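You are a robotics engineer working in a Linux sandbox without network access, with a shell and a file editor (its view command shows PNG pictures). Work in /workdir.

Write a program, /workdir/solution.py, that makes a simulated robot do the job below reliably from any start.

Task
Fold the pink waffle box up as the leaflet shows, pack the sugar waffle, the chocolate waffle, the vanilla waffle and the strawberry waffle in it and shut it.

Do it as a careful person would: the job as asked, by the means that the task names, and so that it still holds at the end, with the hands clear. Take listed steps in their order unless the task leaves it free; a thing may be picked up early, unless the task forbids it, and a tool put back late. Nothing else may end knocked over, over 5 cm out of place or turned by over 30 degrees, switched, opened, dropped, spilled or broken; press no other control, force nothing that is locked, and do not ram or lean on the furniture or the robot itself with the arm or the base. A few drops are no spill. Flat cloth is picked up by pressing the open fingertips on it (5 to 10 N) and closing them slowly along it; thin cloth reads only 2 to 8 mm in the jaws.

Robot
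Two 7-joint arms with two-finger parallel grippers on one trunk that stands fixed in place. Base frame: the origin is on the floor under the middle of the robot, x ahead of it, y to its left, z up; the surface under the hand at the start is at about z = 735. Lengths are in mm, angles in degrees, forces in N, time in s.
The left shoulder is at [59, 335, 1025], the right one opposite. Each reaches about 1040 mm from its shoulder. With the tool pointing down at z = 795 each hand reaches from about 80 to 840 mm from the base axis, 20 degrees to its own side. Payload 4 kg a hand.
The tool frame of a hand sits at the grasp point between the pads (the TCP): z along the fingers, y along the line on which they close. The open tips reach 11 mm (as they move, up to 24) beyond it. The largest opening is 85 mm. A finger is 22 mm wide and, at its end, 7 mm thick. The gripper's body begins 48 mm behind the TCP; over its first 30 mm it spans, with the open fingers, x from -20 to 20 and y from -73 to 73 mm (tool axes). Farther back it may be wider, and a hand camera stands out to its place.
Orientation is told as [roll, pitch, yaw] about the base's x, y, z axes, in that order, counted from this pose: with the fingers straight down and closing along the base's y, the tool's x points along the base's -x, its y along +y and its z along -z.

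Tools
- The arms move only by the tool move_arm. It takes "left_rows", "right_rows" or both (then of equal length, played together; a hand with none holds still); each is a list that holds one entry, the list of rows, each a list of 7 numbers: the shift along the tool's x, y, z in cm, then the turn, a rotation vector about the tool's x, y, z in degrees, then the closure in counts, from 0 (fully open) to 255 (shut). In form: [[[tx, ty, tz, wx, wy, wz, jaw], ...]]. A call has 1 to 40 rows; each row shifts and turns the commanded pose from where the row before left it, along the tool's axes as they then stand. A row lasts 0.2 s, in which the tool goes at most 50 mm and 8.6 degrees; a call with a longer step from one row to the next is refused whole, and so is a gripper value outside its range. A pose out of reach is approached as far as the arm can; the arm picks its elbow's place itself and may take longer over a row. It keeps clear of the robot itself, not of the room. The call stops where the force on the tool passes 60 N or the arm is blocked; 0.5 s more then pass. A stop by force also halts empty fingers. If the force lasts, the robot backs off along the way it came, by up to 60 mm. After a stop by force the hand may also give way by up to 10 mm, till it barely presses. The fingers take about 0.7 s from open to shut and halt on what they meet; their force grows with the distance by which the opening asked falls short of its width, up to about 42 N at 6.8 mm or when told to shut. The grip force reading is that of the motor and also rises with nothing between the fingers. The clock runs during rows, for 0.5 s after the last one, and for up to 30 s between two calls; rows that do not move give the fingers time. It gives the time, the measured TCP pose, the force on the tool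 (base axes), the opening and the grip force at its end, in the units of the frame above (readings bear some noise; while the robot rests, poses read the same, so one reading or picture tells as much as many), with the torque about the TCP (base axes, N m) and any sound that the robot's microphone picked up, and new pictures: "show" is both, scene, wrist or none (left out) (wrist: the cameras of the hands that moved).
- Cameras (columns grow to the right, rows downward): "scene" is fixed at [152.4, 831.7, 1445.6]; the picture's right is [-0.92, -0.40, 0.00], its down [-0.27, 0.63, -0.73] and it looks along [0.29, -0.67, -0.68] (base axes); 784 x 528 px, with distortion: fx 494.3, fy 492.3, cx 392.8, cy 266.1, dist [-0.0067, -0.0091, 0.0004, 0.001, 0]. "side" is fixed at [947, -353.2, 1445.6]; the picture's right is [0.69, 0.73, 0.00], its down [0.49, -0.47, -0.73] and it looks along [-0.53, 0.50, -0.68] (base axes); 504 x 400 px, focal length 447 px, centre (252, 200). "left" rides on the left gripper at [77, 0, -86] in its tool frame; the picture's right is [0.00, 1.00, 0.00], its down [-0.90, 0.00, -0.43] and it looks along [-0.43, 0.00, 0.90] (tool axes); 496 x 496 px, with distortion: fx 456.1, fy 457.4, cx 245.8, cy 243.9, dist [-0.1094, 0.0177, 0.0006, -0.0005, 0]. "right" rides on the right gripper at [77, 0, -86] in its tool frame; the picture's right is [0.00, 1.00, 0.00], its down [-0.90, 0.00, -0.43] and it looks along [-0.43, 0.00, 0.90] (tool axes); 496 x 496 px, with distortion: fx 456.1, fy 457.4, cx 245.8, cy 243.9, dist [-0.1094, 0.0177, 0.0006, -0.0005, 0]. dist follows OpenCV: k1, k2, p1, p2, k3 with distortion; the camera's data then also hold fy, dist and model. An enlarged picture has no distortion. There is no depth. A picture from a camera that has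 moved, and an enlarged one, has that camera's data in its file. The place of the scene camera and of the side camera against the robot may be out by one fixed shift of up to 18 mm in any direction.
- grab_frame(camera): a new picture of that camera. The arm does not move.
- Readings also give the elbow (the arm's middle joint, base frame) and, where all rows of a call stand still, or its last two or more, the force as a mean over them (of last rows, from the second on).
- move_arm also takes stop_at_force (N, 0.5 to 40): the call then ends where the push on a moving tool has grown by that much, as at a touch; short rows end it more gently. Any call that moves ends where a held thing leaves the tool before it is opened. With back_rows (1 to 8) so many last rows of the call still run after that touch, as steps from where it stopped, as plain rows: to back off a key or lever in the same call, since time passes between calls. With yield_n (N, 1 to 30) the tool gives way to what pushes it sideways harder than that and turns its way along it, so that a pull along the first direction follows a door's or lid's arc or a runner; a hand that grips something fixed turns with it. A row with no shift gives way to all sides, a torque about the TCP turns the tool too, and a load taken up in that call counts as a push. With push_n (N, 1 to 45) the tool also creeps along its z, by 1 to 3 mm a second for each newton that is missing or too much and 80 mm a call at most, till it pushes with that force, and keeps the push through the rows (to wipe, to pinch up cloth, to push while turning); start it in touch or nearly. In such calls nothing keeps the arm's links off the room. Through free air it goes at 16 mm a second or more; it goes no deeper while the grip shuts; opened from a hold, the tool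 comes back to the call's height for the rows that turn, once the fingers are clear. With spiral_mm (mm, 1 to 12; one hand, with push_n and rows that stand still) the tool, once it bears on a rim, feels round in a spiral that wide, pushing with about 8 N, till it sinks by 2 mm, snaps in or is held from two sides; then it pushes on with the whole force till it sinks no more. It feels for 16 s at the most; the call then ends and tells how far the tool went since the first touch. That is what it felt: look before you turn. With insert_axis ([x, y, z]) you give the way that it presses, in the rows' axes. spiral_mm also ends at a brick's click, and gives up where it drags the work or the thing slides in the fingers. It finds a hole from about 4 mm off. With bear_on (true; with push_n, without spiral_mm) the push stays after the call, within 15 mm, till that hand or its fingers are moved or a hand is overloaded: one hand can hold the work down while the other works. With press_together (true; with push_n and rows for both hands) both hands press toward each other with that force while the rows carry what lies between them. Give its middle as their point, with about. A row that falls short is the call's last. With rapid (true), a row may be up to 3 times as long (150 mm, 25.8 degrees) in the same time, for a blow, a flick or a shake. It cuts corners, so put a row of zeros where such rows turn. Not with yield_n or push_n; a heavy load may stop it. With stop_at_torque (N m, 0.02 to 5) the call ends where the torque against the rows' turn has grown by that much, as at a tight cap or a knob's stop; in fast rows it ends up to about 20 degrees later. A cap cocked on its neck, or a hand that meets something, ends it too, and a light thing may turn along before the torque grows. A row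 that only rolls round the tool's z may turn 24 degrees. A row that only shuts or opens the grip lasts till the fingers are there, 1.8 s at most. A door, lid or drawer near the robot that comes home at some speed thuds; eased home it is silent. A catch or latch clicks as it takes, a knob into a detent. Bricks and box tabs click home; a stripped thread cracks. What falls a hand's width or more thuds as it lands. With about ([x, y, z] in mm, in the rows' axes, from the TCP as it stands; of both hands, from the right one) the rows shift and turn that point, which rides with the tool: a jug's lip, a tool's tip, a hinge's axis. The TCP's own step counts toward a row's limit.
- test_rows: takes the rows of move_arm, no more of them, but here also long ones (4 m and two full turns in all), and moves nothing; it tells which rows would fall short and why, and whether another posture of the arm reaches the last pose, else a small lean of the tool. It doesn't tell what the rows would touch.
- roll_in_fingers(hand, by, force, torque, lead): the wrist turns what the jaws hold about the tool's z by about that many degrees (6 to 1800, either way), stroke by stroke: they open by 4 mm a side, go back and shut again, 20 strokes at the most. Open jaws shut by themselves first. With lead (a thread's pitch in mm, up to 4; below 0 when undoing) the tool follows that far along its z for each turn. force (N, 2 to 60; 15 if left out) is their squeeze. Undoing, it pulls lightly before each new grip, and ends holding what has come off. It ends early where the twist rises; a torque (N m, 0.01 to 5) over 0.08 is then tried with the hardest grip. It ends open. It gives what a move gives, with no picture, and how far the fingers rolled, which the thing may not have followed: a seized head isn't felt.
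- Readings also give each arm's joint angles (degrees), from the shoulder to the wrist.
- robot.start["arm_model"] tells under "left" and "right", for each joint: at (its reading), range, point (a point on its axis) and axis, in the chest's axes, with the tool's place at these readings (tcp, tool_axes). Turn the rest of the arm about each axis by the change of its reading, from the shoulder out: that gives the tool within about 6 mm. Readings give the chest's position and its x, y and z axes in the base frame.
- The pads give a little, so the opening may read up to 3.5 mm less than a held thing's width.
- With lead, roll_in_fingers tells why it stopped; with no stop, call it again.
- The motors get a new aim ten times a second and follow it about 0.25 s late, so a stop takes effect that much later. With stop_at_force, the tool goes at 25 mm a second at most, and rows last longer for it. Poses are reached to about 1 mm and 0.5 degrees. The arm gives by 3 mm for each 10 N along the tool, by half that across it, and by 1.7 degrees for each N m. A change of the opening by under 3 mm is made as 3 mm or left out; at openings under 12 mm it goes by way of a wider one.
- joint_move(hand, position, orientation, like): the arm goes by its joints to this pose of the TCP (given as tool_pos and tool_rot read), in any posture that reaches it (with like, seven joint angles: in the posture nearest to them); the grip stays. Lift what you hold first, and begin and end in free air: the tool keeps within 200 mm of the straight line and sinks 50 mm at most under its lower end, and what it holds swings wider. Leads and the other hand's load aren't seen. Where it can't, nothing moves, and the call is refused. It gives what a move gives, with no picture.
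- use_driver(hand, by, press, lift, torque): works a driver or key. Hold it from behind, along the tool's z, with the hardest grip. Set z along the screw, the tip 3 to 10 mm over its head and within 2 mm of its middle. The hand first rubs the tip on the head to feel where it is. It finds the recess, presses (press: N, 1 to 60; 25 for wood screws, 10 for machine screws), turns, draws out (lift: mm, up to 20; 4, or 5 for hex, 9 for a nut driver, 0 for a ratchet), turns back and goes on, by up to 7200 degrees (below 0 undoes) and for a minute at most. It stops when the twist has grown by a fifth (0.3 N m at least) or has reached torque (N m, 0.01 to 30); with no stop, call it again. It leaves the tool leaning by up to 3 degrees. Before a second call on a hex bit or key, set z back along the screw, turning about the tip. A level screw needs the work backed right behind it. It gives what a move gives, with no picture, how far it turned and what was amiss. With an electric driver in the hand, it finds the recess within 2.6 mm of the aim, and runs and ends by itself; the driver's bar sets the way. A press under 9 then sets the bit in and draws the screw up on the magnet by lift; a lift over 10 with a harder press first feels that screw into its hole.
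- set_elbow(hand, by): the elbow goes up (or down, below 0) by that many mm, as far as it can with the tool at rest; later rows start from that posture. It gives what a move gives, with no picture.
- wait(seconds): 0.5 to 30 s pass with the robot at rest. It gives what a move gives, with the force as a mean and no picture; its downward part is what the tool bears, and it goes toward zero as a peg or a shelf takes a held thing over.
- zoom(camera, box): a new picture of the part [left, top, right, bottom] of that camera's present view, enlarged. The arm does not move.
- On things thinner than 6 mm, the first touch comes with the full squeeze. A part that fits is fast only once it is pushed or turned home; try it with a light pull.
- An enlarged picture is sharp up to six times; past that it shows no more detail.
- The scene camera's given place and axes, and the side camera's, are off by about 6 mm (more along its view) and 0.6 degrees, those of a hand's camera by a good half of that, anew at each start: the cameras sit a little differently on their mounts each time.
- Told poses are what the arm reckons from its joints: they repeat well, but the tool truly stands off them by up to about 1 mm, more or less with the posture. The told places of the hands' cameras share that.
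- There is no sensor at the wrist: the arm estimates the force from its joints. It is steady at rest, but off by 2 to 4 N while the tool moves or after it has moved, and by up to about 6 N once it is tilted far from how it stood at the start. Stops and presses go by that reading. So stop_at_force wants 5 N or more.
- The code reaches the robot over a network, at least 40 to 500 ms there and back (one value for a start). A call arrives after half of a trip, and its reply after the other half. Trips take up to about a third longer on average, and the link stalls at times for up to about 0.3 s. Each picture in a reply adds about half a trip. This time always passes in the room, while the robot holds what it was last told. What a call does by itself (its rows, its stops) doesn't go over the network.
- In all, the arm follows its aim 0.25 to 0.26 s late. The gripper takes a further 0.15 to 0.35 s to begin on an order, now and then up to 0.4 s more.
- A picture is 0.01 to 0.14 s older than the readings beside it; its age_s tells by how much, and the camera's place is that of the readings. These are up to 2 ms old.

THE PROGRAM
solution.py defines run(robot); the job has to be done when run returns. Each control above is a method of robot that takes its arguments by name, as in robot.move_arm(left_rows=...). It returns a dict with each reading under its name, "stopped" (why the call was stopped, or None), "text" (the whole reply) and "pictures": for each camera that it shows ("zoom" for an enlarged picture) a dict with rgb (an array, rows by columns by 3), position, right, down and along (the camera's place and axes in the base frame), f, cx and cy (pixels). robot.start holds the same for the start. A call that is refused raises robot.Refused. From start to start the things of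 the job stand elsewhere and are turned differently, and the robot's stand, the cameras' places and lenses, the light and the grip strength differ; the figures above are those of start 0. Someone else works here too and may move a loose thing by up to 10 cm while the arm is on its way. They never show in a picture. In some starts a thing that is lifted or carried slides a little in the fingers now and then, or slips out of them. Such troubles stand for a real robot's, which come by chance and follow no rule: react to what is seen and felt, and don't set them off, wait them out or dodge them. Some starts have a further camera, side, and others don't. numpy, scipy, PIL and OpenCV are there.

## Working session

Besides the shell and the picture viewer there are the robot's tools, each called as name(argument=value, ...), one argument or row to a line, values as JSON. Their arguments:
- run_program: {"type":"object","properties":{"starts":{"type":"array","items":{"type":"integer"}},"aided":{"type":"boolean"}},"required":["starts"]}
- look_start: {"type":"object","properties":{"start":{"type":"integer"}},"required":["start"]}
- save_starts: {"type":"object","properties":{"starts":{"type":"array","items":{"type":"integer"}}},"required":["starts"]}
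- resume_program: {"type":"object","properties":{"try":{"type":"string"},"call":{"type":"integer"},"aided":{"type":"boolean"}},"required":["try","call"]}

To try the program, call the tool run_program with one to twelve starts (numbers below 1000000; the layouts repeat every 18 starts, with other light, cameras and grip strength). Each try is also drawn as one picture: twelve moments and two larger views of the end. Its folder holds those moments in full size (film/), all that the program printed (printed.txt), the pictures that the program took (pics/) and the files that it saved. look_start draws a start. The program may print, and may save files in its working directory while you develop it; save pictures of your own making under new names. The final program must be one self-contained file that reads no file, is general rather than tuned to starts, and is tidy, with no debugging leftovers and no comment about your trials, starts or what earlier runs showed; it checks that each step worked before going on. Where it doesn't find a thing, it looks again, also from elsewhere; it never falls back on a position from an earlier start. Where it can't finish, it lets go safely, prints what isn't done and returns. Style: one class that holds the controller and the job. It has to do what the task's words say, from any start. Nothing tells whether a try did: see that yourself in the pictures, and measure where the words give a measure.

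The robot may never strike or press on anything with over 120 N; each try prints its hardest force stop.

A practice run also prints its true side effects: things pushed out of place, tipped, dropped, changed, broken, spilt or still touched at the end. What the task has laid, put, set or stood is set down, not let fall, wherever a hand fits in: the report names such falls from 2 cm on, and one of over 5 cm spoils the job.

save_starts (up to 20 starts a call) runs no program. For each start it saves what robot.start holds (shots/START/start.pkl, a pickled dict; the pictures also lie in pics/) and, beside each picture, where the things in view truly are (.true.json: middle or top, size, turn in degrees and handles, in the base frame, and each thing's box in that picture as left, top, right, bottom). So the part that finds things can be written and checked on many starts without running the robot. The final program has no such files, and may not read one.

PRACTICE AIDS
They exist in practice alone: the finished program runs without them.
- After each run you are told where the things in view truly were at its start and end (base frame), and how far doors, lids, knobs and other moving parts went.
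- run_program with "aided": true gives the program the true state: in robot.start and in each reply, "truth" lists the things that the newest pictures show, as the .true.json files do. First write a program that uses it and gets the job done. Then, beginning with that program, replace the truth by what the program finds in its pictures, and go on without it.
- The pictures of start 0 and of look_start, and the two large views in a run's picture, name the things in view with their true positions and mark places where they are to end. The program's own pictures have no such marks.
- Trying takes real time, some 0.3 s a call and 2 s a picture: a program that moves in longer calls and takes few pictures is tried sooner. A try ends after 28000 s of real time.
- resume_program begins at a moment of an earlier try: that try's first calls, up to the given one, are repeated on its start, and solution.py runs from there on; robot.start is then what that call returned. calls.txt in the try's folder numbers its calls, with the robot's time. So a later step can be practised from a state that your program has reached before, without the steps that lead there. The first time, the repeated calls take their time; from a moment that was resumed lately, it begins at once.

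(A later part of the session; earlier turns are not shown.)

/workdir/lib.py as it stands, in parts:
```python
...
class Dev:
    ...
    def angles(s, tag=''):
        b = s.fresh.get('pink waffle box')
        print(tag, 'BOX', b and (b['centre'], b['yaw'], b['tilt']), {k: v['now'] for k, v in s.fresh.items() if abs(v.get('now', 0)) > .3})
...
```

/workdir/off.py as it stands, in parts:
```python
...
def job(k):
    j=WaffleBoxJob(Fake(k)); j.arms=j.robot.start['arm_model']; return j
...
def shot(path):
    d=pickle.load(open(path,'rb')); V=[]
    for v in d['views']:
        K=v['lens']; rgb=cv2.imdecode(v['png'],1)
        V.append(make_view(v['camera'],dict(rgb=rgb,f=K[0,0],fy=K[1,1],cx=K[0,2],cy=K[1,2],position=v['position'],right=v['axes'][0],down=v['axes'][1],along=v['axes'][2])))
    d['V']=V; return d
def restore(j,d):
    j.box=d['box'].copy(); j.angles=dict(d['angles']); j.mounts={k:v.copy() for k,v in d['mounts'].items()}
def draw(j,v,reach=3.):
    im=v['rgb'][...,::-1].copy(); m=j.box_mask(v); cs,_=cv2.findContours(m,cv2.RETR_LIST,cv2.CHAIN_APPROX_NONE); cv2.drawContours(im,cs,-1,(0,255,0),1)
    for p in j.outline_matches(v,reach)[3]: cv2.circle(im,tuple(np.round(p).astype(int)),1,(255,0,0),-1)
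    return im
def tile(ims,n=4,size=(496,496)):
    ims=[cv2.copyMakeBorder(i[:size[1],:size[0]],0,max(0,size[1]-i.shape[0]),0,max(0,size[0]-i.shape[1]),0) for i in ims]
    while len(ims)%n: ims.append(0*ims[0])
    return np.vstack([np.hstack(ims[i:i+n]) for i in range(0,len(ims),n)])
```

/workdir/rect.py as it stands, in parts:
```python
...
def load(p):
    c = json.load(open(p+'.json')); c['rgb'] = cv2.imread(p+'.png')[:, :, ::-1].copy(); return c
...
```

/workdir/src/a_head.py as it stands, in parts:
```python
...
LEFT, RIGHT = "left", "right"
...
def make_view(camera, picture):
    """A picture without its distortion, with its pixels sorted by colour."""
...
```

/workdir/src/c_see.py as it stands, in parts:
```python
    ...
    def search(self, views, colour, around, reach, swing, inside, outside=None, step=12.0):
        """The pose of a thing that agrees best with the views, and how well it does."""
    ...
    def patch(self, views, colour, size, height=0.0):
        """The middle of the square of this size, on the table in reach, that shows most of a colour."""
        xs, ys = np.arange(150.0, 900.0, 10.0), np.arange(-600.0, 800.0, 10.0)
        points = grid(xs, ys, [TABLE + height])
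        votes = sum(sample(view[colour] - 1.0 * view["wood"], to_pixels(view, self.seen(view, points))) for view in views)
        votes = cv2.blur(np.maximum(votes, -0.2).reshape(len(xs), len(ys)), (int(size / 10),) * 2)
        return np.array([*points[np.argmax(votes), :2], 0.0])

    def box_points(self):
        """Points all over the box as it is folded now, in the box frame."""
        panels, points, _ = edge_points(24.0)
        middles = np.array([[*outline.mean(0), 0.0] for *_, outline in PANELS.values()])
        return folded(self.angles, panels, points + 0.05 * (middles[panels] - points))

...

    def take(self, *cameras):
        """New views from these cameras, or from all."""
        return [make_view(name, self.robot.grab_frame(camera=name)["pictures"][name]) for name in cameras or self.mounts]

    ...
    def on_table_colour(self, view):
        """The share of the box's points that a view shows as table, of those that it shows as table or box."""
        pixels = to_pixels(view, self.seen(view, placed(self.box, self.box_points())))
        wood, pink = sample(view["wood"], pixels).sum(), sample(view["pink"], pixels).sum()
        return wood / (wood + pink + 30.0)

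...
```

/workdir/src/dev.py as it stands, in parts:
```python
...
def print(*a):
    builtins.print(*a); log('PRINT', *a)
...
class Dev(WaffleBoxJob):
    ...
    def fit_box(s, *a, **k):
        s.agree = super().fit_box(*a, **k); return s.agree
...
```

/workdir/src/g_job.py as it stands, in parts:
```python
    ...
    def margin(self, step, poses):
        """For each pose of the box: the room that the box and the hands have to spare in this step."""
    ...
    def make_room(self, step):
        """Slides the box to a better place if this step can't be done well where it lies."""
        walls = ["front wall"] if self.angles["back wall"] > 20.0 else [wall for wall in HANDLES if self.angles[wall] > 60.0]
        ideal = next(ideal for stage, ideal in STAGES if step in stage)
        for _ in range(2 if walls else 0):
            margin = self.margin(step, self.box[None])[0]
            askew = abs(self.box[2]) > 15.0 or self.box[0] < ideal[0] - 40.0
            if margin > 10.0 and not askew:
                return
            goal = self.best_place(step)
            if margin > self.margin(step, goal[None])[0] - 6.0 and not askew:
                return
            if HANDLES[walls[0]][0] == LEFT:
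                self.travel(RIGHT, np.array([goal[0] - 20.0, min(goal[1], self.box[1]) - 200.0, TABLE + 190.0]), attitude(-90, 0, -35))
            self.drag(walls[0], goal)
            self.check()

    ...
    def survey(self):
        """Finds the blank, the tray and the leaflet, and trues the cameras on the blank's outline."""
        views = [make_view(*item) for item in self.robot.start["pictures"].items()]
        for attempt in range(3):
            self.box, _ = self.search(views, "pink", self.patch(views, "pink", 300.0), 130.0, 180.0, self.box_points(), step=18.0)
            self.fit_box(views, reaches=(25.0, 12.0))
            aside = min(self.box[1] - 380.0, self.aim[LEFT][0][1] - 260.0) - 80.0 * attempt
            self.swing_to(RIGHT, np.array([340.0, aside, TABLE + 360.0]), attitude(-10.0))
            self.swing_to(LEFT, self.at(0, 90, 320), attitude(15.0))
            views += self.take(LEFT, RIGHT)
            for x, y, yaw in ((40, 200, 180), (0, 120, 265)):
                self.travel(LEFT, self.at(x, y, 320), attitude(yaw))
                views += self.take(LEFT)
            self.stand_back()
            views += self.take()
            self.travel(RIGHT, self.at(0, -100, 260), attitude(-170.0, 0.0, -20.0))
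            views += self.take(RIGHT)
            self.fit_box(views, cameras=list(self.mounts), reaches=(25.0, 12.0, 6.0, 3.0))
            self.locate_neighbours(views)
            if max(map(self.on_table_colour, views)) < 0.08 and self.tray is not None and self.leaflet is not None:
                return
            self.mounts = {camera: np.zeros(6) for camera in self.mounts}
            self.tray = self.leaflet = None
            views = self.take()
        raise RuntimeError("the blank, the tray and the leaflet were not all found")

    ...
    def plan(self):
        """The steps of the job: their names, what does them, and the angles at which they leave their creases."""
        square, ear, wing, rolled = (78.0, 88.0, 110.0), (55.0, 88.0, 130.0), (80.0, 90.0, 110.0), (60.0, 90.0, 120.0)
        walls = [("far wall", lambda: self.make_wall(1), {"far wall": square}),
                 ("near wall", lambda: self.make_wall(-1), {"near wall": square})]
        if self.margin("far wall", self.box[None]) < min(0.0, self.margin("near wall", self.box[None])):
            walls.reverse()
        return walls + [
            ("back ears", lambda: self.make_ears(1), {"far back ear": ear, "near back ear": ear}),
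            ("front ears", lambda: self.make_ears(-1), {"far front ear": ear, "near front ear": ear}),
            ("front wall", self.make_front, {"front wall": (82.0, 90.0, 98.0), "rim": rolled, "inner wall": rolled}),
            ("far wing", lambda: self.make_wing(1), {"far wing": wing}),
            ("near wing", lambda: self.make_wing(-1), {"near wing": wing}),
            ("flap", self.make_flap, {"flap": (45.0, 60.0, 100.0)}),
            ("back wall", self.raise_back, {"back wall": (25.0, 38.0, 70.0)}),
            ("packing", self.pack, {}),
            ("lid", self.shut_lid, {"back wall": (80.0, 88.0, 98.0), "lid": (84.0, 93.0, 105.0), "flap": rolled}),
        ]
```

```bash
cd /workdir; cat > t9.py <<'E'
from off import *
import sys
d=shot(sys.argv[1]); j=job(0); restore(j,d)
j.box=np.array(d['true_box']); j.angles.update({k:v for k,v in d['true_angles'].items()})
print(d['true_angles'], d['angles'])
ims=[]
for v in d['V']:
    im=draw(j,v); cl=np.zeros_like(im); cl[v['pink']]=(200,100,255); cl[v['wood']]=(0,120,160); cl[v['blue']]=(255,0,0); cl[v['white']]=(255,255,255)
    if v['camera']=='scene': im=im[:496,144:640]; cl=cl[:496,144:640]
    ims.append((im,cl)); print(v['camera'], j.on_table_colour(v))
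cv2.imwrite('/tmp/a.png',tile([a for a,b in ims]+[b for a,b in ims],len(ims)))
E
python3 t9.py runs/037_start115/shot_0541.pkl
```

```text
{'far wall': 89.6, 'near wall': 89.6, 'front wall': 89.4, 'rim': 84.0, 'inner wall': 95.1, 'back wall': 87.6, 'lid': 94.7, 'far wing': 89.8, 'near wing': 89.5, 'flap': 85.1} {'floor': 0.0, 'far wall': np.float64(84.26248030514427), 'near wall': np.float64(82.55373428919273), 'far front ear': np.float64(84.37172437138874), 'far back ear': np.float64(87.01954519079244), 'near front ear': np.float64(87.83173678551267), 'near back ear': np.float64(87.48405994520941), 'front wall': np.float64(86.67543622235752), 'rim': np.float64(88.62736229009138), 'inner wall': np.float64(90.0), 'back wall': 88.0, 'lid': 93.0, 'far wing': np.float64(100.65048814217114), 'near wing': np.float64(90.92867876156132), 'flap': 90.0}
scene 0.22904132
right 0.0012108167
left 0.0014367964
side 0.0
```

View /tmp/a.png

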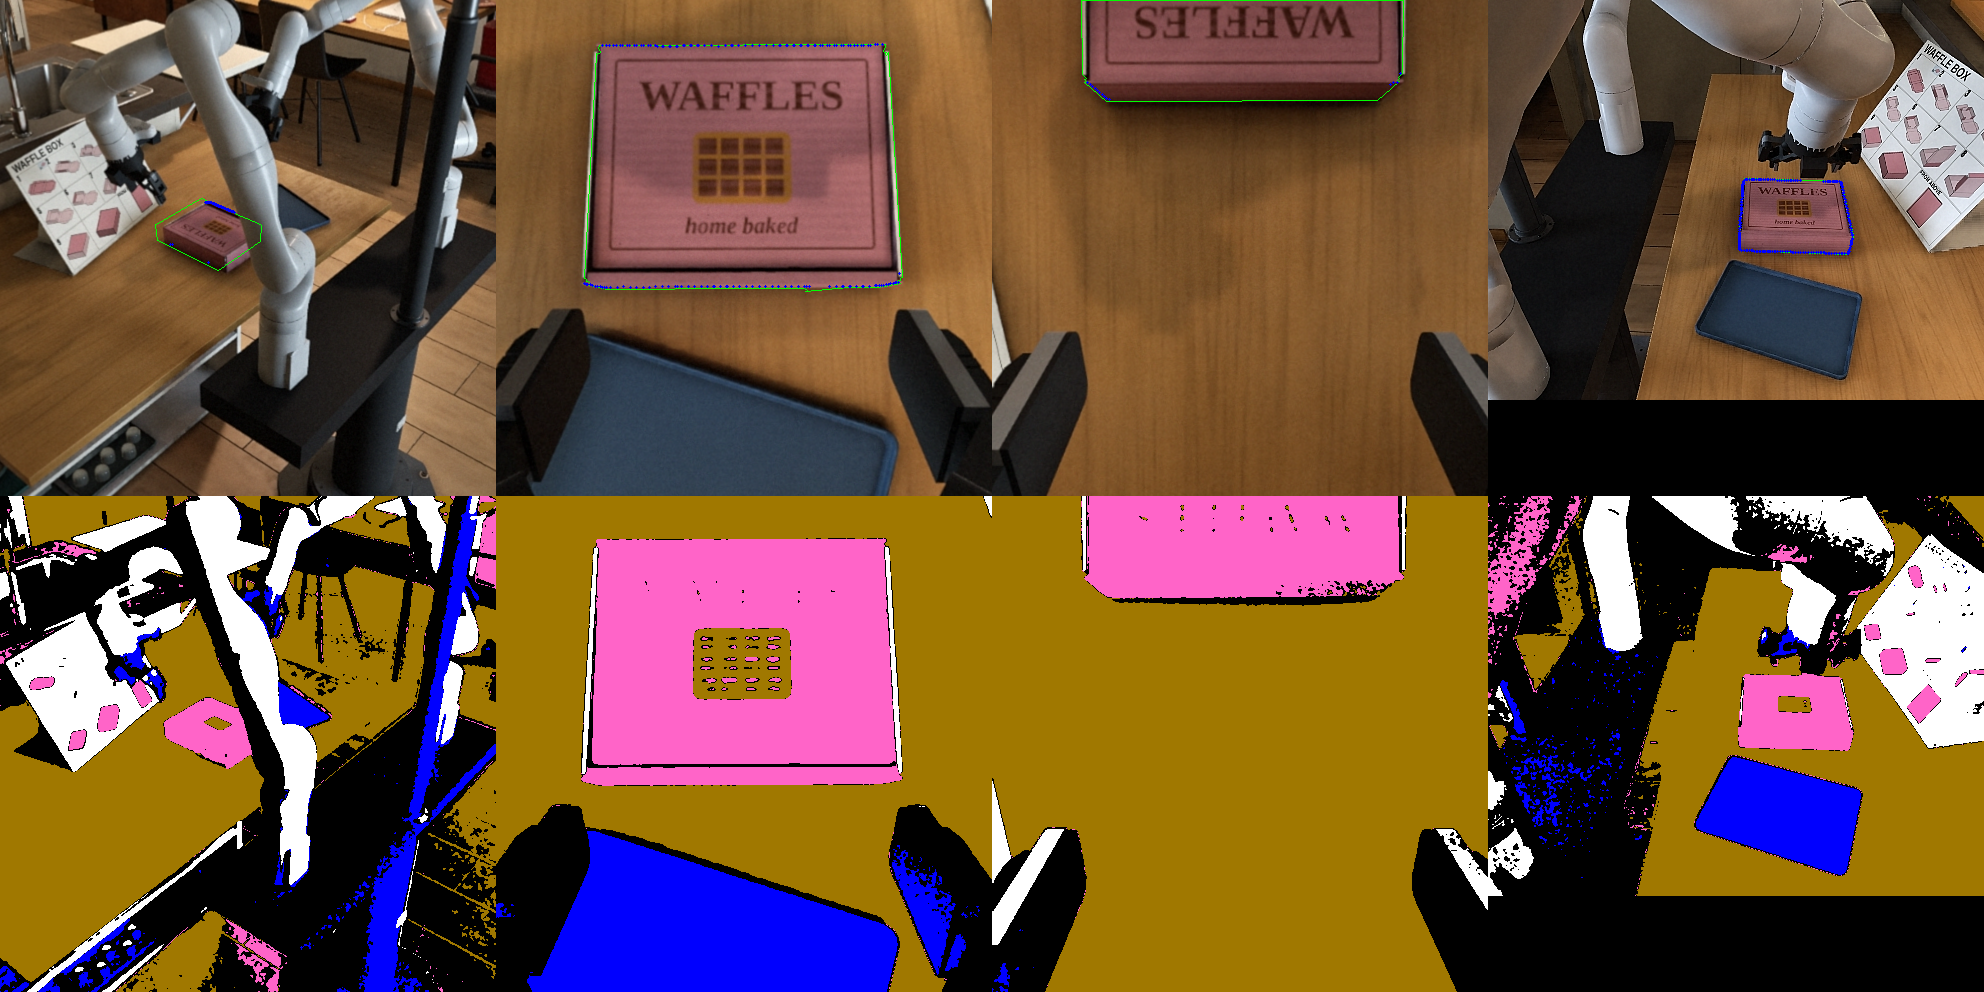

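```bash
cd /workdir; grep -E "^==|MOUNTS" runs/037_start115/log.txt | cut -c1-260 | head -30; for r in runs/037_*; do echo $r $(grep MOUNTS $r/log.txt | cut -c1-260); done; ls runs/037_start115/shot_00* | head
```

```text
== #20 survey ok=True box [416.8 227.7   8.8] err [-0.2  0.4  0. ] len 2995 wood [7 0 0 0]  cpu0.5
MOUNTS {'scene': [10.98, 15.32, -3.44, -1.02, 0.9, -0.05], 'right': [-0.37, 1.96, -6.07, 0.03, -0.07, -0.17], 'left': [-1.44, 0.36, 2.68, 0.37, -0.34, -0.12], 'side': [-1.62, 18.11, 11.91, -0.04, -0.15, 0.0]}
== #25 far wall ok=True box [416.9 227.6   8.8] err [-0.1  0.4  0.1] len 2295 wood [6 0 0 0]  cpu0.6
== #32 far wall ok=True box [416.7 227.6   8.8] err [-0.3  0.2 -0.1] len 2255 wood [8 0 0 0]  cpu0.5
== #45 far wall ok=True box [416.3 227.    9. ] err [-0.7  0.   0.2] len 2510 wood [6 0 0 0] fwa=84/82.4 cpu0.8
== #51 near wall ok=True box [416.3 227.    8.9] err [-0.7 -0.   0.2] len 1480 wood [6 0 0 0]  cpu0.6
== #60 near wall ok=True box [479.8 219.3  -0.3] err [-0.6 -0.1 -0. ] len 2595 wood [7 0 0 0]  cpu0.6
== #65 near wall ok=True box [479.9 219.4  -0.2] err [-0.5  0.   0.1] len 2020 wood [6 1 0 0]  cpu0.5
== #72 near wall ok=True box [480.9 220.8  -0.2] err [-0.3  0.4  0.1] len 2085 wood [7 0 0 0]  cpu0.5
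== #85 near wall ok=True box [481.1 219.8  -0.3] err [-0.6 -0.   0.2] len 2525 wood [7 0 0 0] nwa=83/82.4 cpu0.7
== #90 back ears ok=True box [481.4 220.1  -0.2] err [-0.2  0.1  0.2] len 2150 wood [6 1 0 0]  cpu0.5
== #97 back ears ok=True box [481.9 220.8  -0.2] err [-0.3  0.2  0.1] len 2050 wood [7 0 0 0]  cpu0.5
== #112 back ears ok=True box [481.6 220.3  -0.3] err [-0.3 -0.1  0. ] len 2530 wood [10  0  0  0] fbe=87/? nbe=87/? cpu0.9
== #117 front ears ok=True box [481.7 219.9  -0.4] err [-0.3 -0.5  0. ] len 1835 wood [8 0 0 0]  cpu0.5
== #124 front ears ok=True box [481.8 220.   -0.4] err [-0.2 -0.4  0. ] len 1695 wood [7 0 0 0]  cpu0.5
== #139 front ears ok=True box [480.9 220.4  -0.3] err [-0.5  0.  -0.1] len 2650 wood [10  0  0  0] ffe=84/84.4 nfe=88/85.3 cpu1.0
== #144 front wall ok=True box [481.  220.1  -0.4] err [-0.4 -0.3 -0.1] len 1940 wood [8 0 0 0]  cpu0.5
== #151 front wall ok=True box [481.  219.9  -0.4] err [-0.4 -0.4 -0.1] len 1885 wood [7 0 0 0]  cpu0.6
== #173 front wall ok=True box [480.4 221.   -0.4] err [-1.   0.8  0. ] len 2695 wood [10  6  3  3] nwa=83/89.0 ffe=84/89.6 fwa=87/89.4 rim=89/84.0 iwa=90/95.1 cpu1.2
== #179 far wing ok=True box [476.9 219.    3.5] err [-4.5 -1.2  3.9] len 875 wood [ 7  0  5 11] nwa=83/89.0 ffe=84/89.6 iwa=90/95.1 cpu0.6
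== #188 far wing ok=True box [483.3  43.9  -3.8] err [-0.7  0.8  0. ] len 2180 wood [14  6  3  5] fwa=84/89.6 nwa=83/89.0 ffe=84/89.6 iwa=90/95.1 cpu0.7
== #194 far wing ok=True box [483.5  44.1  -3.7] err [-0.5  1.1  0.2] len 1400 wood [14  5 16  7] fwa=84/89.6 nwa=83/89.0 ffe=84/89.6 iwa=90/95.1 cpu0.5
== #203 far wing ok=True box [479.3  42.7  -0.2] err [-0.9  1.1  0. ] len 2395 wood [13  6  3  4] fwa=84/89.7 nwa=83/89.0 ffe=84/89.6 iwa=90/95.1 cpu0.6
== #209 far wing ok=True box [480.6  42.2  -0.3] err [0.4 0.5 0. ] len 1565 wood [10  0  0  4] fwa=84/89.7 nwa=83/89.0 cpu0.5
== #216 far wing ok=True box [481.4  43.2  -0.3] err [ 0.8  0.8 -0. ] len 1230 wood [19  0  0  4] fwa=84/89.6 nwa=83/89.0 cpu0.5
== #231 far wing ok=True box [480.3  43.4   0.1] err [-0.5  1.   0.3] len 2260 wood [12  6  3  4] fwa=84/89.6 nwa=83/89.0 iwa=90/95.1 fwi=111/89.4 cpu0.8
== #237 far wing ok=True box [480.5  42.8  -0.1] err [-0.4  0.5  0.1] len 1380 wood [8 0 0 4] fwa=84/89.6 nwa=83/89.0 fwi=111/89.4 cpu0.5
== #244 far wing ok=True box [481.8  44.2  -0. ] err [0.4 0.5 0.2] len 1030 wood [17  0  0  5] fwa=84/89.6 nwa=83/89.0 fwi=111/89.4 cpu0.6
== #259 far wing ok=True box [480.5  43.8   0. ] err [-0.9  1.2  0.3] len 2240 wood [13  6  3  4] fwa=84/89.6 nwa=83/89.0 iwa=90/95.1 fwi=118/97.5 cpu0.8
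== #265 far wing ok=True box [481.1  43.1  -0. ] err [-0.3  0.5  0.2] len 1500 wood [7 0 0 4] fwa=84/89.6 nwa=83/89.0 fwi=118/97.5 cpu0.5
runs/037_start108 MOUNTS {'scene': [6.56, 11.32, 3.7, 0.03, -0.15, -0.0], 'right': [1.01, -1.43, -7.25, 0.04, -0.37, 0.41], 'left': [0.44, -0.15, -0.24, 0.05, -0.02, 0.13], 'side': [-4.93, 10.59, 8.98, 0.65, 0.26, 0.21]}
runs/037_start109 MOUNTS {'scene': [9.14, 6.71, -0.52, 0.33, -0.17, 0.19], 'right': [2.75, 0.5, -4.31, -0.46, -0.42, 0.03], 'left': [-1.41, -0.12, 5.95, 0.14, -0.45, 0.3], 'side': [-7.76, 9.64, 6.42, -0.12, -0.04, 0.2]}
runs/037_start110 MOUNTS {'scene': [-10.68, 11.96, 14.69, -0.13, -0.18, -0.28], 'right': [-0.44, 1.64, -4.5, -0.02, 0.22, -0.29], 'left': [-1.31, 3.81, -0.66, 0.07, -0.0, -0.05], 'side': [4.17, 8.5, 17.43, -0.23, -0.18, -0.07]}
runs/037_start111 MOUNTS {'scene': [-6.68, 6.39, 19.19, -0.12, -0.47, -0.29], 'right': [1.92, 0.19, 6.22, -0.01, -0.06, 0.33], 'left': [1.59, 4.02, 0.46, 0.38, -0.22, 0.58], 'side': [0.27, 14.73, 3.44, 0.11, 0.48, -0.45]}
runs/037_start112 MOUNTS {'scene': [2.38, 11.53, -7.26, -0.31, -0.42, -1.06], 'right': [-2.13, -0.37, -0.93, -0.11, -0.24, 0.12], 'left': [4.28, 2.88, 2.82, 0.0, -0.16, 0.11], 'side': [-3.83, 9.44, 0.59, 0.22, 0.52, 0.13]}
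runs/037_start113 MOUNTS {'scene': [0.05, 20.52, 3.5, -0.47, 0.32, -0.46], 'right': [-0.55, -3.35, -6.63, -0.09, -0.0, 0.01], 'left': [-0.16, -0.22, -7.73, 0.35, -0.52, 0.13], 'side': [-2.05, 10.94, 10.84, 0.2, 0.22, 0.32]}
runs/037_start115 MOUNTS {'scene': [10.98, 15.32, -3.44, -1.02, 0.9, -0.05], 'right': [-0.37, 1.96, -6.07, 0.03, -0.07, -0.17], 'left': [-1.44, 0.36, 2.68, 0.37, -0.34, -0.12], 'side': [-1.62, 18.11, 11.91, -0.04, -0.15, 0.0]}
runs/037_start116 MOUNTS {'scene': [1.22, 9.64, 4.94, -0.06, 0.15, -0.27], 'right': [0.05, -2.49, -2.43, -0.02, -0.18, 0.21], 'left': [0.61, -0.61, 2.94, -0.01, -0.2, -0.03], 'side': [0.04, 4.01, 16.36, -0.16, 0.33, -0.05]}
runs/037_start119 MOUNTS {'scene': [5.77, 14.46, -0.16, -0.22, -0.17, 0.64], 'right': [-3.29, 1.48, 2.89, 0.23, 0.1, -0.47], 'left': [2.32, -2.06, -2.26, 0.17, 0.12, 0.08], 'side': [-0.21, 12.67, -19.63, 0.07, -0.22, -0.01]}
runs/037_start120 MOUNTS {'scene': [0.38, 5.93, 17.67, 0.1, 0.17, 0.21], 'right': [0.43, -2.54, -0.08, 0.24, -0.04, 0.23], 'left': [-2.63, 1.17, 2.16, 0.35, -0.02, -0.03], 'side': [-0.38, 10.9, 3.22, 0.01, 0.08, 0.43]}
runs/037_start123 MOUNTS {'scene': [-3.69, 4.61, 8.98, -0.21, 0.13, 0.23], 'right': [0.38, 2.92, 1.01, -0.21, 0.34, -0.18], 'left': [-2.34, 0.76, 7.6, 0.1, 0.29, -0.14], 'side': [-1.23, 13.57, 17.17, 0.41, 0.2, -0.08]}
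runs/037_start124 MOUNTS {'scene': [4.28, 8.25, 2.97, 0.56, -0.12, 0.26], 'right': [3.1, -3.24, -5.91, 0.32, -0.13, -0.23], 'left': [-0.69, -1.96, 1.66, 0.4, -0.28, -0.41], 'side': [1.42, 14.02, 11.04, 0.47, -0.12, 0.02]}
runs/037_start115/shot_0004.pkl
runs/037_start115/shot_0006.pkl
runs/037_start115/shot_0008.pkl
runs/037_start115/shot_0014.pkl
runs/037_start115/shot_0016.pkl
runs/037_start115/shot_0020.pkl
runs/037_start115/shot_0025.pkl
runs/037_start115/shot_0032.pkl
runs/037_start115/shot_0045.pkl
runs/037_start115/shot_0051.pkl
```

```bash
cd /workdir; cat > t10.py <<'E'
from off import *
import sys
d=shot('runs/037_start115/shot_0020.pkl'); j=job(0); restore(j,d)
j.box=np.array(d['true_box'])
ims=[]
v=d['V'][0]
ims.append(draw(j,v)); j.mounts['scene']=np.zeros(6); ims.append(draw(j,v))
cv2.imwrite('/tmp/a.png',np.hstack(ims))
E
python3 t10.py; ls runs/037_start115/pics | head; ls shots | tr '\n' ' '
```

```text
000_left.json
000_left.png
000_right.json
000_right.png
000_scene.json
000_scene.png
000_side.json
000_side.png
003_left.json
003_left.png
0 1 10 11 12 13 14 15 16 17 2 3 4 5 6 7 8 9 
```

View /tmp/a.png

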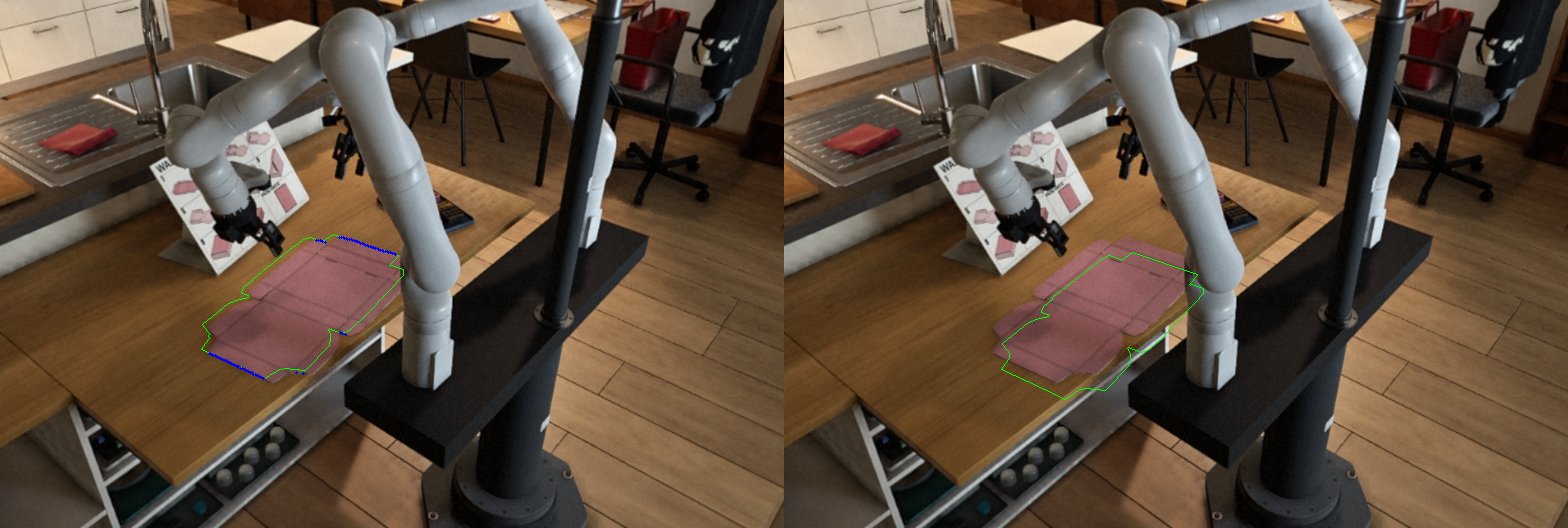

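```bash
cd /workdir; cat runs/037_start115/pics/000_scene.json; cat > t11.py <<'E'
from off import *
import sys, json, os
def start_views(run):
    V=[]
    for c in ('scene','right','left','side'):
        p=f'{run}/pics/000_{c}'
        if os.path.exists(p+'.png'):
            m=json.load(open(p+'.json')); m['rgb']=cv2.imread(p+'.png')[...,::-1]; V.append(make_view(c,m))
    return V
def survey_views(run):
    S=[shot(p) for p in sorted(glob.glob(run+'/shot_00*.pkl'))[:5]]
    return start_views(run), S
if __name__=='__main__':
    run=sys.argv[1]; V0,S=survey_views(run); j=job(0); restore(j,S[0]); print(j.box, S[0]['true_box'], S[-1]['true_box'])
    V=V0+[v for s in S for v in s['V']]; print([v['camera'] for v in V])
    for reach in (25.,12.,6.,3.):
        print(reach, j.fit_box(V,cameras=list(j.mounts),reaches=(reach,)), j.box, {k:np.round(v,1).tolist() for k,v in j.mounts.items()}, np.round([j.on_table_colour(v) for v in V],2))
E
python3 t11.py runs/037_start115
```

```text
{"position": [-552.3, 1192.4, 1774.1], "right": [-0.7696, -0.6385, 0.0], "down": [-0.3624, 0.4368, -0.8234], "along": [0.5257, -0.6337, -0.5675], "f": 704.4, "cx": 392.8, "cy": 266.1, "fy": 701.6, "dist": [-0.0067, -0.0091, 0.0004, 0.001, 0], "model": "radial", "age_s": 0.075}[419.2 231.2   8.8] [417.  227.2   8.7] [417.  227.3   8.8]
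['scene', 'right', 'left', 'side', 'left', 'right', 'left', 'left', 'scene', 'right', 'left', 'side', 'right']
25.0 6795.0 [416.8 227.    8.8] {'scene': [16.4, 30.9, -11.1, -1.0, 1.9, 0.9], 'right': [-0.8, 2.1, -5.9, 0.1, -0.0, -0.2], 'left': [-1.4, 0.3, 2.6, 0.4, -0.4, -0.1], 'side': [-6.4, 14.0, 6.3, -0.3, 0.1, 0.2]} [0.3 0.  0.  0.  0.  0.  0.  0.  0.3 0.  0.  0.  0. ]
12.0 7590.0 [416.7 227.1   8.8] {'scene': [17.6, 20.7, -6.7, -1.0, 1.1, -0.3], 'right': [-0.9, 2.1, -5.9, 0.1, -0.0, -0.1], 'left': [-1.5, 0.2, 2.8, 0.4, -0.3, -0.1], 'side': [-1.8, 18.3, 12.0, -0.0, -0.1, 0.0]} [0.1 0.  0.  0.  0.  0.  0.  0.  0.1 0.  0.  0.  0. ]
6.0 7640.0 [416.7 227.2   8.8] {'scene': [12.6, 17.0, -5.2, -1.0, 1.1, -0.2], 'right': [-0.6, 2.1, -6.0, 0.0, -0.0, -0.2], 'left': [-1.5, 0.3, 2.7, 0.4, -0.3, -0.1], 'side': [-1.7, 18.1, 11.9, -0.0, -0.1, 0.0]} [0.1 0.  0.  0.  0.  0.  0.  0.  0.1 0.  0.  0.  0. ]
3.0 7640.0 [416.7 227.2   8.8] {'scene': [11.0, 15.3, -3.4, -1.0, 0.9, -0.0], 'right': [-0.4, 2.0, -6.1, 0.0, -0.1, -0.2], 'left': [-1.4, 0.3, 2.7, 0.4, -0.3, -0.1], 'side': [-1.6, 18.1, 11.9, -0.0, -0.1, 0.0]} [0.1 0.  0.  0.  0.  0.  0.  0.  0.1 0.  0.  0.  0. ]
```

```bash
cd /workdir; python3 - <<'E'
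import re
p='src/c_see.py'; s=open(p).read()
s=s.replace('''    def take(self, *cameras):''','''    def true_cameras(self, views):
        """Fits the cameras' mounts to the box's outline: first on the hands, then the fixed ones, which may be far off."""
        self.fit_box([view for view in views if view["camera"] in (LEFT, RIGHT)], cameras=(LEFT, RIGHT), reaches=(25.0, 12.0))
        for camera in self.mounts.keys() - {LEFT, RIGHT}:
            own = [view for view in views if view["camera"] == camera]
            shown, _ = self.search(own, "pink", self.box, 72.0, 0.0, self.box_points())
            self.mounts[camera][:3] += own[0]["axes"][:, :2] @ (self.box - shown)[:2]
        self.fit_box(views, cameras=list(self.mounts), reaches=(12.0, 12.0, 6.0, 3.0))

    def take(self, *cameras):''')
open(p,'w').write(s)
p='src/g_job.py'; s=open(p).read()
s=s.replace('''            self.fit_box(views, cameras=list(self.mounts), reaches=(25.0, 12.0, 6.0, 3.0))
''','''            self.true_cameras(views)
''')
s=s.replace('''            if margin > self.margin(step, goal[None])[0] - 6.0 and not askew:
                return
''','''            no_better = margin > self.margin(step, goal[None])[0] - 6.0
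            if no_better and (not askew or np.all(np.abs(goal - self.box) < (12.0, 25.0, 4.0))):
                return
''')
s=s.replace('''{"back wall": (80.0, 88.0, 98.0), "lid": (84.0, 93.0, 105.0), "flap": rolled}''','''{"back wall": (80.0, 88.0, 98.0), "lid": (86.0, 93.0, 130.0), "flap": ear}''')
open(p,'w').write(s)
E
cat > t12.py <<'E'
from t11 import *
import time
from multiprocessing import Pool
def one(run):
    V0,S=survey_views(run); j=job(0); j.mounts={v['camera']:np.zeros(6) for v in V0}
    j.box,_=j.search(V0,"pink",j.patch(V0,"pink",300.),130.,180.,j.box_points(),step=18.); j.fit_box(V0,reaches=(25.,12.))
    V=V0+[v for s in S for v in s['V']]; t=time.process_time(); j.true_cameras(V)
    return f"{run} err {j.box-S[-1]['true_box']} {j.agree if 0 else ''} cam {V0[0]['position']} {np.round(j.mounts['scene'],1)} wood {np.round([100*j.on_table_colour(v) for v in V]).astype(int)} cpu {time.process_time()-t:.1f}"
if __name__=='__main__':
    for l in Pool(4).map(one, sorted(glob.glob('runs/037_*'))): print(l)
E
python3 t12.py
```

```text
runs/037_start108 err [ 0.2 -1.2 -0.1]  cam [  35.5  790.3 1421.5] [ 6.5 11.3  3.7  0.  -0.1  0. ] wood [0 0 1 0 1 0 0 0 0 1 0 0 1] cpu 3.1
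runs/037_start109 err [-0.2 -0.8 -0.4]  cam [ 135.9  749.2 1438.4] [ 9.1  6.7 -0.5  0.3 -0.2  0.2] wood [0 0 1 0 1 0 0 1 0 0 1 0 1] cpu 3.1
runs/037_start110 err [ 1.2 -1.2  0.1]  cam [ 273.7  954.5 1373.5] [-10.7  12.   14.7  -0.1  -0.2  -0.3] wood [0 0 0 0 0 0 0 0 0 1 0 0 0] cpu 3.1
runs/037_start111 err [ 0.2 -0.6 -0.1]  cam [  51.8  974.7 1403.2] [-6.7  6.4 19.2 -0.1 -0.5 -0.3] wood [0 0 1 0 1 0 0 1 0 0 1 0 1] cpu 2.9
runs/037_start112 err [ 0.5 -0.5  0. ]  cam [ 120.3 -678.8 1371.3] [ 2.3 11.5 -7.3 -0.3 -0.4 -1.1] wood [0 0 1 0 0 0 0 0 0 0 1 0 1] cpu 2.9
runs/037_start113 err [-0.1  0.2 -0.4]  cam [ 566.9  917.3 1359.1] [ 0.  20.5  3.5 -0.5  0.3 -0.5] wood [0 0 0 0 0 0 0 0 0 0 0 0 0] cpu 3.1
runs/037_start115 err [-0.3 -0.1  0. ]  cam [-552.3 1192.4 1774.1] [ 0.3 15.3 12.  -0.8  0.6 -0.2] wood [0 0 0 0 0 0 0 0 0 0 0 0 0] cpu 3.0
runs/037_start116 err [ 0.9  0.5 -0.2]  cam [ -17.1 -252.7 1565.9] [ 1.2  9.6  4.9 -0.1  0.1 -0.3] wood [0 0 1 0 1 0 0 0 0 0 0 0 1] cpu 3.0
runs/037_start119 err [-0.6 -0.3 -0. ]  cam [1266.5 -385.9 1671.9] [ 5.9 14.5 -0.2 -0.2 -0.2  0.6] wood [0 0 1 0 1 0 0 0 0 1 0 0 0] cpu 3.1
runs/037_start120 err [ 0.7 -1.1 -0.1]  cam [ -20.1 -402.1 1484.1] [ 0.4  5.9 17.7  0.1  0.2  0.2] wood [0 0 0 0 0 0 0 0 0 0 0 0 1] cpu 3.0
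runs/037_start123 err [ 0.1 -0.6  0. ]  cam [ 181.7  732.8 1351.4] [-3.7  4.6  9.  -0.2  0.1  0.2] wood [0 0 0 0 0 0 0 0 0 2 0 0 0] cpu 3.1
runs/037_start124 err [ 0.5  0.7 -0.1]  cam [ 222.2 -552.8 1515.5] [ 4.3  8.2  3.   0.6 -0.1  0.3] wood [0 0 0 0 0 0 0 0 0 0 0 0 1] cpu 2.8
```

```bash
cd /workdir; awk '/MARK back wall/{f=1} f' runs/037_start116/log.txt | grep -v "^     >" | cut -c1-200 | sed -n 1,42p; echo; awk '/MARK back wall/{f=1} f' runs/037_start124/log.txt | grep -E "waffles|PRINT|touch|STOP|HEARD|==|tray" | cut -c1-260 | sed -n 1,50p
```

```text
@@ MARK back wall call 295 clock 477.9
STEP packing box [487.8 107.8  -2.8] margin [19.2]
#296 481s r tip [  0.6 -24.6 180.6] lag [ 0.6 -1.  -0.2] att [-87   1 -25] F [-0.2 -3.5 -0.3] w84.8 g0.0 q [ 11  41 -38  85   6  44  48] gap349 
   waffles
#298 484s r tip [   9.1 -285.3  221.4] lag [-0.1 -0.6 -0.9] att [-87   1 -25] F [ 0.2 -1.6 -1.2] w84.8 g0.0 q [-31  30 -49  99  -2  54  79] gap605 
   waffles stra [467.7 -86.  138.3] err [0.7 0.  0.3] vani [ 414.1 -139.7  134.3] err [1.1 0.3 0.3] suga [ 495.4 -220.4  137.3] err [ 1.4 -0.4  0.3] choc [ 549.  -166.4  132.1] err [ 1.  -0.4  0.1]
#300 486s r tip [  24.8 -326.5   73.1] lag [-1. -1. -0.] att [-39   0   0] F [ 0.2 -1.2  0.8] w68.0 g0.0 q [-10  42 -38 102  34  48  94] gap599 
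   waffles suga [ 496.4 -220.4  137.7] err [ 2.4 -0.4  0.7] choc [ 549.7 -166.4  132.1] err [ 1.7 -0.4  0.1]
#302 488s r tip [  26.2 -326.8   36.2] lag [-1.4 -0.6 -0.1] att [-39   0   0] F [-0.1 -1.2 -0.4] w68.0 g0.0 q [ -8  45 -35 104  37  43  92] gap600 
#303 489s r tip [  25.9 -326.2   18.1] lag [-1.1 -1.2 -0. ] att [-39   0   0] F [ 0.6 -1.6 -0.4] w68.0 g0.0 q [ -7  47 -33 104  38  41  90] gap599 
#304 491s r tip [  25.5 -326.6   14.6] lag [-0.7 -0.8 -1.6] att [-39   0   0] F [ 0.3 -1.8  2.7] w44.0 g12.8 q [ -7  47 -33 104  38  41  90] gap599 
#306 493s r tip [  25.3 -326.4   72.8] lag [-0.5 -0.9 -1.2] att [-39   0   0] F [ 1.2 -1.3 -1.3] w57.7 g0.0 q [-11  41 -38 102  33  48  94] gap601 STOP stopped in row 3 (right hand): the held thing le
#307 496s r tip [46.1 40.2 69.4] lag [-0.1 -0.1  0.2] att [0 0 0] F [ 1.  -0.1 -0.1] w47.6 g0.0 q [ 33  67 -42  44  39  79 116] gap239 
== #311 packing ok=True box [488.  108.   -2.8] err [1.8 1.8 0.4] len 2955 wood [1 4 5 0] fwa=83/89.9 nbe=80/84.6 rim=90/83.9 iwa=90/95.2 cpu0.6
   waffles
PRINT Trying again: the sugar waffle is not in the fingers.
#313 498s l tip [ -1.2 225.5 239.5] lag [-0.1  0.3  0. ] att [90  0 25] F [ 2.9 -1.   0.6] w84.8 g0.1 q [-24  26  -9  90 -21  73 116] gap238 
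#314 499s l tip [ -1.2 225.4 239.5] lag [-0.1  0.4  0. ] att [90  0 25] F [ 3.  -1.1  0.7] w84.8 g0.0 q [-24  26  -9  90 -21  73 116] gap238 
#315 500s r tip [46.  40.  71.9] lag [0. 0. 0.] att [0 0 0] F [ 1.1 -0.2  0.1] w59.6 g0.0 q [ 33  67 -42  44  39  79 116] gap238 
#316 501s r tip [45.4 40.1 91.7] lag [ 0.6 -0.1 -0.1] att [0 0 0] F [ 2.  -1.3  1.2] w59.6 g0.0 q [ 33  66 -42  42  38  81 117] gap239 
#317 502s l tip [  0.1 225.6 240.3] lag [-0.  -0.   0.2] att [90  0 25] F [ 2.7 -1.1  0.1] w84.8 g0.0 q [-24  26  -9  90 -21  73 116] gap238 
#318 506s r tip [   0.5 -114.4  227. ] lag [-0.5  0.3 -0.6] att [-90   0 -35] F [ 0.7 -2.  -2.7] w85.1 g0.0 q [-15  36 -53  98  -2  39  62] gap449 
#319 508s l tip [ -0.3 225.6 240.5] lag [ 0.3 -0.   0. ] att [90  0 25] F [ 0.7 -2.2  0. ] w84.8 g0.1 q [-46  33 -45  89  -2  70  98] gap450 
#320 509s r tip [   0.2 -114.6  226.2] lag [-0.2  0.6  0.2] att [-90   0 -35] F [ 0.6 -2.5 -3. ] w85.1 g0.0 q [-15  36 -53  99  -2  39  62] gap450 
#321 510s l tip [  0.1 225.7 240.1] lag [-0.1 -0.1  0.3] att [90  0 25] F [ 0.4 -2.2  0.3] w84.8 g0.1 q [-45  33 -45  89  -2  70  98] gap450 
#322 511s r tip [   0.1 -113.1  225.9] lag [-0.1 -0.9  0.5] att [-90   0 -35] F [ 0.5 -2.2 -2.4] w85.1 g0.0 q [-15  36 -53  99  -2  39  62] gap448 
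== #326 packing ok=True box [487.8 107.8  -2.8] err [1.6 1.6 0.3] len 3375 wood [1 4 4 0] fwa=83/89.9 rim=90/83.9 iwa=90/95.2 cpu0.5
#327 514s r tip [  0.6 -25.  180. ] lag [ 0.7 -0.6  0.5] att [-87   1 -25] F [-1.1 -2.3 -2.1] w85.1 g0.0 q [ 11  41 -39  86   7  44  47] gap349 
   waffles
#329 516s r tip [ 46.1  15.  220.7] lag [ 1.1 -0.6 -0.2] att [-87   1 -25] F [-0.2 -3.6 -1.6] w85.1 g0.0 q [ 16  45 -37  67   8  57  46] gap309 
   waffles
#331 519s r tip [   8.1 -285.7  221.2] lag [ 0.8 -0.2 -0.7] att [-87   1 -25] F [ 1.1 -2.4 -1.7] w85.1 g0.1 q [-31  30 -50 100  -2  53  78] gap605 
   waffles stra [467.4 -85.7 138.3] err [0.4 0.3 0.3] vani [ 414.  -139.7  134.3] err [1.  0.3 0.3] suga [ 498.  -217.7  137.7] err [ 1.  -0.7 -0.3] choc [ 549.1 -166.3  132.3] err [ 1.1 -1.3  0.3]
#333 522s r tip [  25.7 -323.5   72.8] lag [ 0.3 -1.1  0.4] att [-39   0   0] F [-0.  -1.8 -0.9] w68.3 g0.2 q [-10  42 -39 102  34  48  94] gap597 
   waffles suga [ 499. -218.  138.] err [ 2. -1.  0.] choc [ 549.3 -166.   132.7] err [ 1.3 -1.   0.7]
#335 523s r tip [  26.4 -323.9   36. ] lag [ 0.6 -0.9  0.2] att [-39   0   0] F [ 0.5 -1.8  0.2] w68.3 g0.0 q [ -9  46 -36 104  37  43  91] gap597 
#336 524s r tip [  27.  -323.9   18.4] lag [ 0.1 -0.9 -0.2] att [-39   0   0] F [ 0.2 -2.9  0.3] w68.3 g0.1 q [ -8  47 -34 104  39  41  90] gap597 
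#337 526s r tip [  27.6 -323.5   16. ] lag [-0.5 -1.2 -2.1] att [-39   0   0] F [ 1.1 -2.4  3.3] w49.3 g3.6 q [ -8  47 -34 104  39  41  90] gap598 
#339 528s r tip [  26.8 -324.3   70.3] lag [ 0.3 -0.5 -0.5] att [-39   0   0] F [-0.1 -1.  -0.5] w48.7 g2.4 q [-11  42 -39 102  34  48  94] gap598 
#340 531s r tip [45.3 41.6 70.5] lag [ 0.6 -1.6 -0.7] att [0 0 0] F [-0.4 -1.4 -0.6] w48.7 g2.5 q [ 33  68 -43  43  40  80 116] gap234 
== #344 packing ok=True box [487.9 107.9  -2.8] err [1.7 1.7 0.4] len 2855 wood [ 6 13  4  1] fwa=83/89.9 nbe=80/84.6 rim=90/83.9 iwa=90/95.2 cpu0.5
   waffles suga [533.1 146.9 178. ] err [-0.9  0.9  1. ]

   waffles
   waffles vani [ 529.  -117.    10.4] err [2.  0.  0.4] stra [ 543.7 -191.6   14. ] err [ 1.7 -0.6  0. ] suga [ 417. -139.   13.] err [2. 0. 0.] choc [ 431.4 -214.     7.9] err [ 1.4 -1.  -0.1]
   waffles suga [ 414.7 -137.    14.3] err [-0.3  2.   1.3] choc [ 428.7 -212.7    6.7] err [-1.3  0.3 -1.3]
== #308 packing ok=True box [490.   60.6   0.1] err [0.1 1.9 0.1] len 1945 wood [ 5 13  5  5] fwa=82/89.6 rim=89/84.0 iwa=90/95.1 cpu0.6
   waffles suga [534.3 101.4   1. ] err [-1.7  1.4  1. ]
   waffles suga [539.3  98.9 179. ] err [1.3 0.9 0. ]
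   waffles vani [ 528.7 -116.7   10. ] err [1.7 0.3 0. ] stra [ 543.7 -191.3   13.7] err [ 1.7 -0.3 -0.3] choc [ 431.  -214.     7.9] err [ 1.  -1.  -0.1]
   waffles choc [ 430.3 -212.     8. ] err [0.3 1.  0. ]
#321 588s r tip [ -59.4 -272.1   22.9] lag [-0.9 -0.3 -4.7] att [8 0 0] F [-0.1  0.5  0. ] w68.3 g0.2 q [-17  49 -52 116  58  45 117] gap547 touch
PRINT Trying again: the fingers met something at the chocolate waffle.
== #335 packing ok=True box [489.5  60.1  -0.1] err [-0.3  1.5 -0.2] len 1565 wood [0 6 4 2] fwa=82/89.6 rim=89/84.0 iwa=90/95.1 cpu0.6
   waffles suga [539.8  99.1  -1. ] err [1.8 1.1 0. ]
   waffles vani [ 528.9 -117.4   10. ] err [ 1.9 -0.4  0. ] stra [ 543.5 -192.    14. ] err [ 1.5 -1.   0. ] choc [ 411.9 -147.7   11. ] err [ 0.9 -0.7  0. ]
   waffles choc [ 410.3 -145.7   11. ] err [-0.7  1.3  0. ]
== #351 packing ok=True box [490.8  60.6   0.3] err [1.  2.  0.1] len 2245 wood [7 8 4 2] rim=89/84.0 iwa=90/95.1 cpu0.5
   waffles choc [444.6 101.4  -0.7] err [ 0.6  2.4 -0.7]
   waffles suga [539.5  98.6 179.3] err [1.5 0.6 0.3] suga [477.1  98.3   1. ] err [-60.9   0.3   2. ]
   waffles vani [ 529.  -116.7   10.1] err [2.  0.3 0.1] stra [ 543.7 -191.3   13.7] err [ 1.7 -0.3 -0.3]
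   waffles vani [ 528.4 -116.3   10.1] err [1.4 0.7 0.1] suga [539.3  98.3  -0.7] err [1.3 0.3 0.3] suga [477.3  98.    1. ] err [-60.7   0.    2. ]
   waffles stra [ 544.  -192.    14.3] err [ 2.  -1.   0.3]
   waffles vani [ 528.7 -116.7   10. ] err [1.7 0.3 0. ] stra [ 543.4 -191.3   13.7] err [ 1.4 -0.3 -0.3]
   waffles vani [ 528.7 -117.    10.4] err [1.7 0.  0.4] stra [ 543.  -191.7   13. ] err [ 1.  -0.7 -1. ]
   waffles suga [538.8  98.6  -0.7] err [0.8 0.6 0.3] suga [477.1  98.3   1. ] err [-60.9   0.3   2. ]
PRINT Trying again: the chocolate waffle is not to be found.
== #384 packing ok=True box [489.7  60.3   0. ] err [-0.   1.7 -0.2] len 1565 wood [0 6 4 2] fwa=82/89.6 rim=89/84.0 iwa=90/95.1 cpu0.6
   waffles suga [539.4  98.6  -0.7] err [1.4 0.6 0.3] suga [477.   98.3   1. ] err [-61.    0.3   2. ]
   waffles suga [539.1  98.3 179.3] err [1.1 0.3 0.3] vani [ 528.1 -115.8    9.7] err [ 1.1  1.2 -0.3] suga [476.8  98.2   1.3] err [-61.2   0.2   2.3]
   waffles vani [ 528.7 -117.    10.6] err [1.7 0.  0.6] stra [ 543.7 -191.7   14. ] err [ 1.7 -0.7  0. ]
   waffles vani [ 528.4 -116.3   10.1] err [1.4 0.7 0.1] suga [539.   98.3  -0.7] err [1.  0.3 0.3] suga [477.  98.   1.] err [-61.   0.   2.]
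   waffles stra [ 543.4 -192.3   14. ] err [ 1.4 -1.3  0. ]
   waffles vani [ 528.7 -116.7   10. ] err [1.7 0.3 0. ] stra [ 543.4 -191.3   14. ] err [ 1.4 -0.3  0. ]
   waffles vani [ 528.7 -116.7   10. ] err [1.7 0.3 0. ] stra [ 528.  -195.    14.3] err [-14.   -4.    0.3]
   waffles suga [539.   98.3 179.3] err [1.  0.3 0.3] suga [477.  98.   1.] err [-61.   0.   2.]
PRINT Trying again: the chocolate waffle is not to be found.
== #414 packing ok=True box [489.6  60.    0. ] err [-0.1  1.4 -0.2] len 1615 wood [0 6 4 2] fwa=82/89.6 rim=89/84.0 iwa=90/95.1 cpu0.5
   waffles suga [539.6  98.7  -0.7] err [1.6 0.7 0.3] choc [445.9  97.7   0.7] err [ 0.9 -0.3 -0.3]
   waffles suga [539.   98.3 179.6] err [1.  0.3 0.6] vani [ 528.4 -116.     9.6] err [ 1.4  1.  -0.4] suga [477.3  98.    0.7] err [-60.7   0.    1.7]
   waffles vani [ 527.1 -114.6   10.1] err [0.1 2.4 0.1] stra [ 541.8 -188.3   14.4] err [-0.2  2.7  0.4]
== #430 packing ok=True box [489.7  61.   -0. ] err [-0.1  2.4 -0.2] len 1975 wood [2 6 4 3] fwa=82/89.6 rim=89/84.0 iwa=90/95.1 cpu0.6
   waffles vani [536.7  33.    0.4] err [0.7 2.  0.4]
   waffles vani [537.   32.6  -1. ] err [ 2.   0.6 -1. ] suga [539.4  99.  179.3] err [1.4 1.  0.3] choc [445.7  98.    1. ] err [ 0.7 -0.   0. ]
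   waffles stra [ 543.7 -191.3   14. ] err [ 1.7 -0.3  0. ]
   waffles stra [ 541.7 -189.6   14.3] err [-0.3  1.4  0.3]
== #451 packing ok=True box [490.7  60.9   0.2] err [0.9 2.3 0.1] len 2175 wood [7 6 4 7] fwa=82/89.6 rim=89/84.0 iwa=90/95.1 cpu0.6
   waffles stra [443.8  34.7   1.3] err [-1.2  2.7  1.3]
   waffles stra [447.7  31.5  -1.3] err [ 1.7  0.5 -0.3] vani [537.   32.2  -1. ] err [ 2.   0.2 -1. ] suga [539.4  98.6  -0.7] err [1.4 0.6 0.3] choc [445.4  97.6   0.7] err [ 0.4 -0.4 -0.3]
== #464 packing ok=True box [489.6  60.1  -0. ] err [-0.1  1.5 -0.3] len 1790 wood [0 6 4 7] fwa=82/89.6 rim=89/84.0 iwa=90/95.1 cpu0.5
== #471 lid ok=True box [490.4  60.    0.2] err [ 0.8  1.4 -0.1] len 2005 wood [2 0 3 7] fwa=82/89.6 rim=89/84.0 iwa=90/95.1 cpu0.5
== #484 lid ok=True box [490.5  60.1   0.1] err [ 0.8  1.5 -0.1] len 2385 wood [0 2 3 6] fwa=82/89.6 rim=89/84.0 iwa=90/95.1 cpu0.6
== #542 lid ok=True box [489.2  58.6  -0. ] err [-0.8 -0.4 -0. ] len 1575 wood [0 4 3 5] fwa=82/89.6 rim=89/84.1 iwa=90/95.1 bwa=87/87.6 lid=90/94.7 flap=90/85.1 cpu1.1
```

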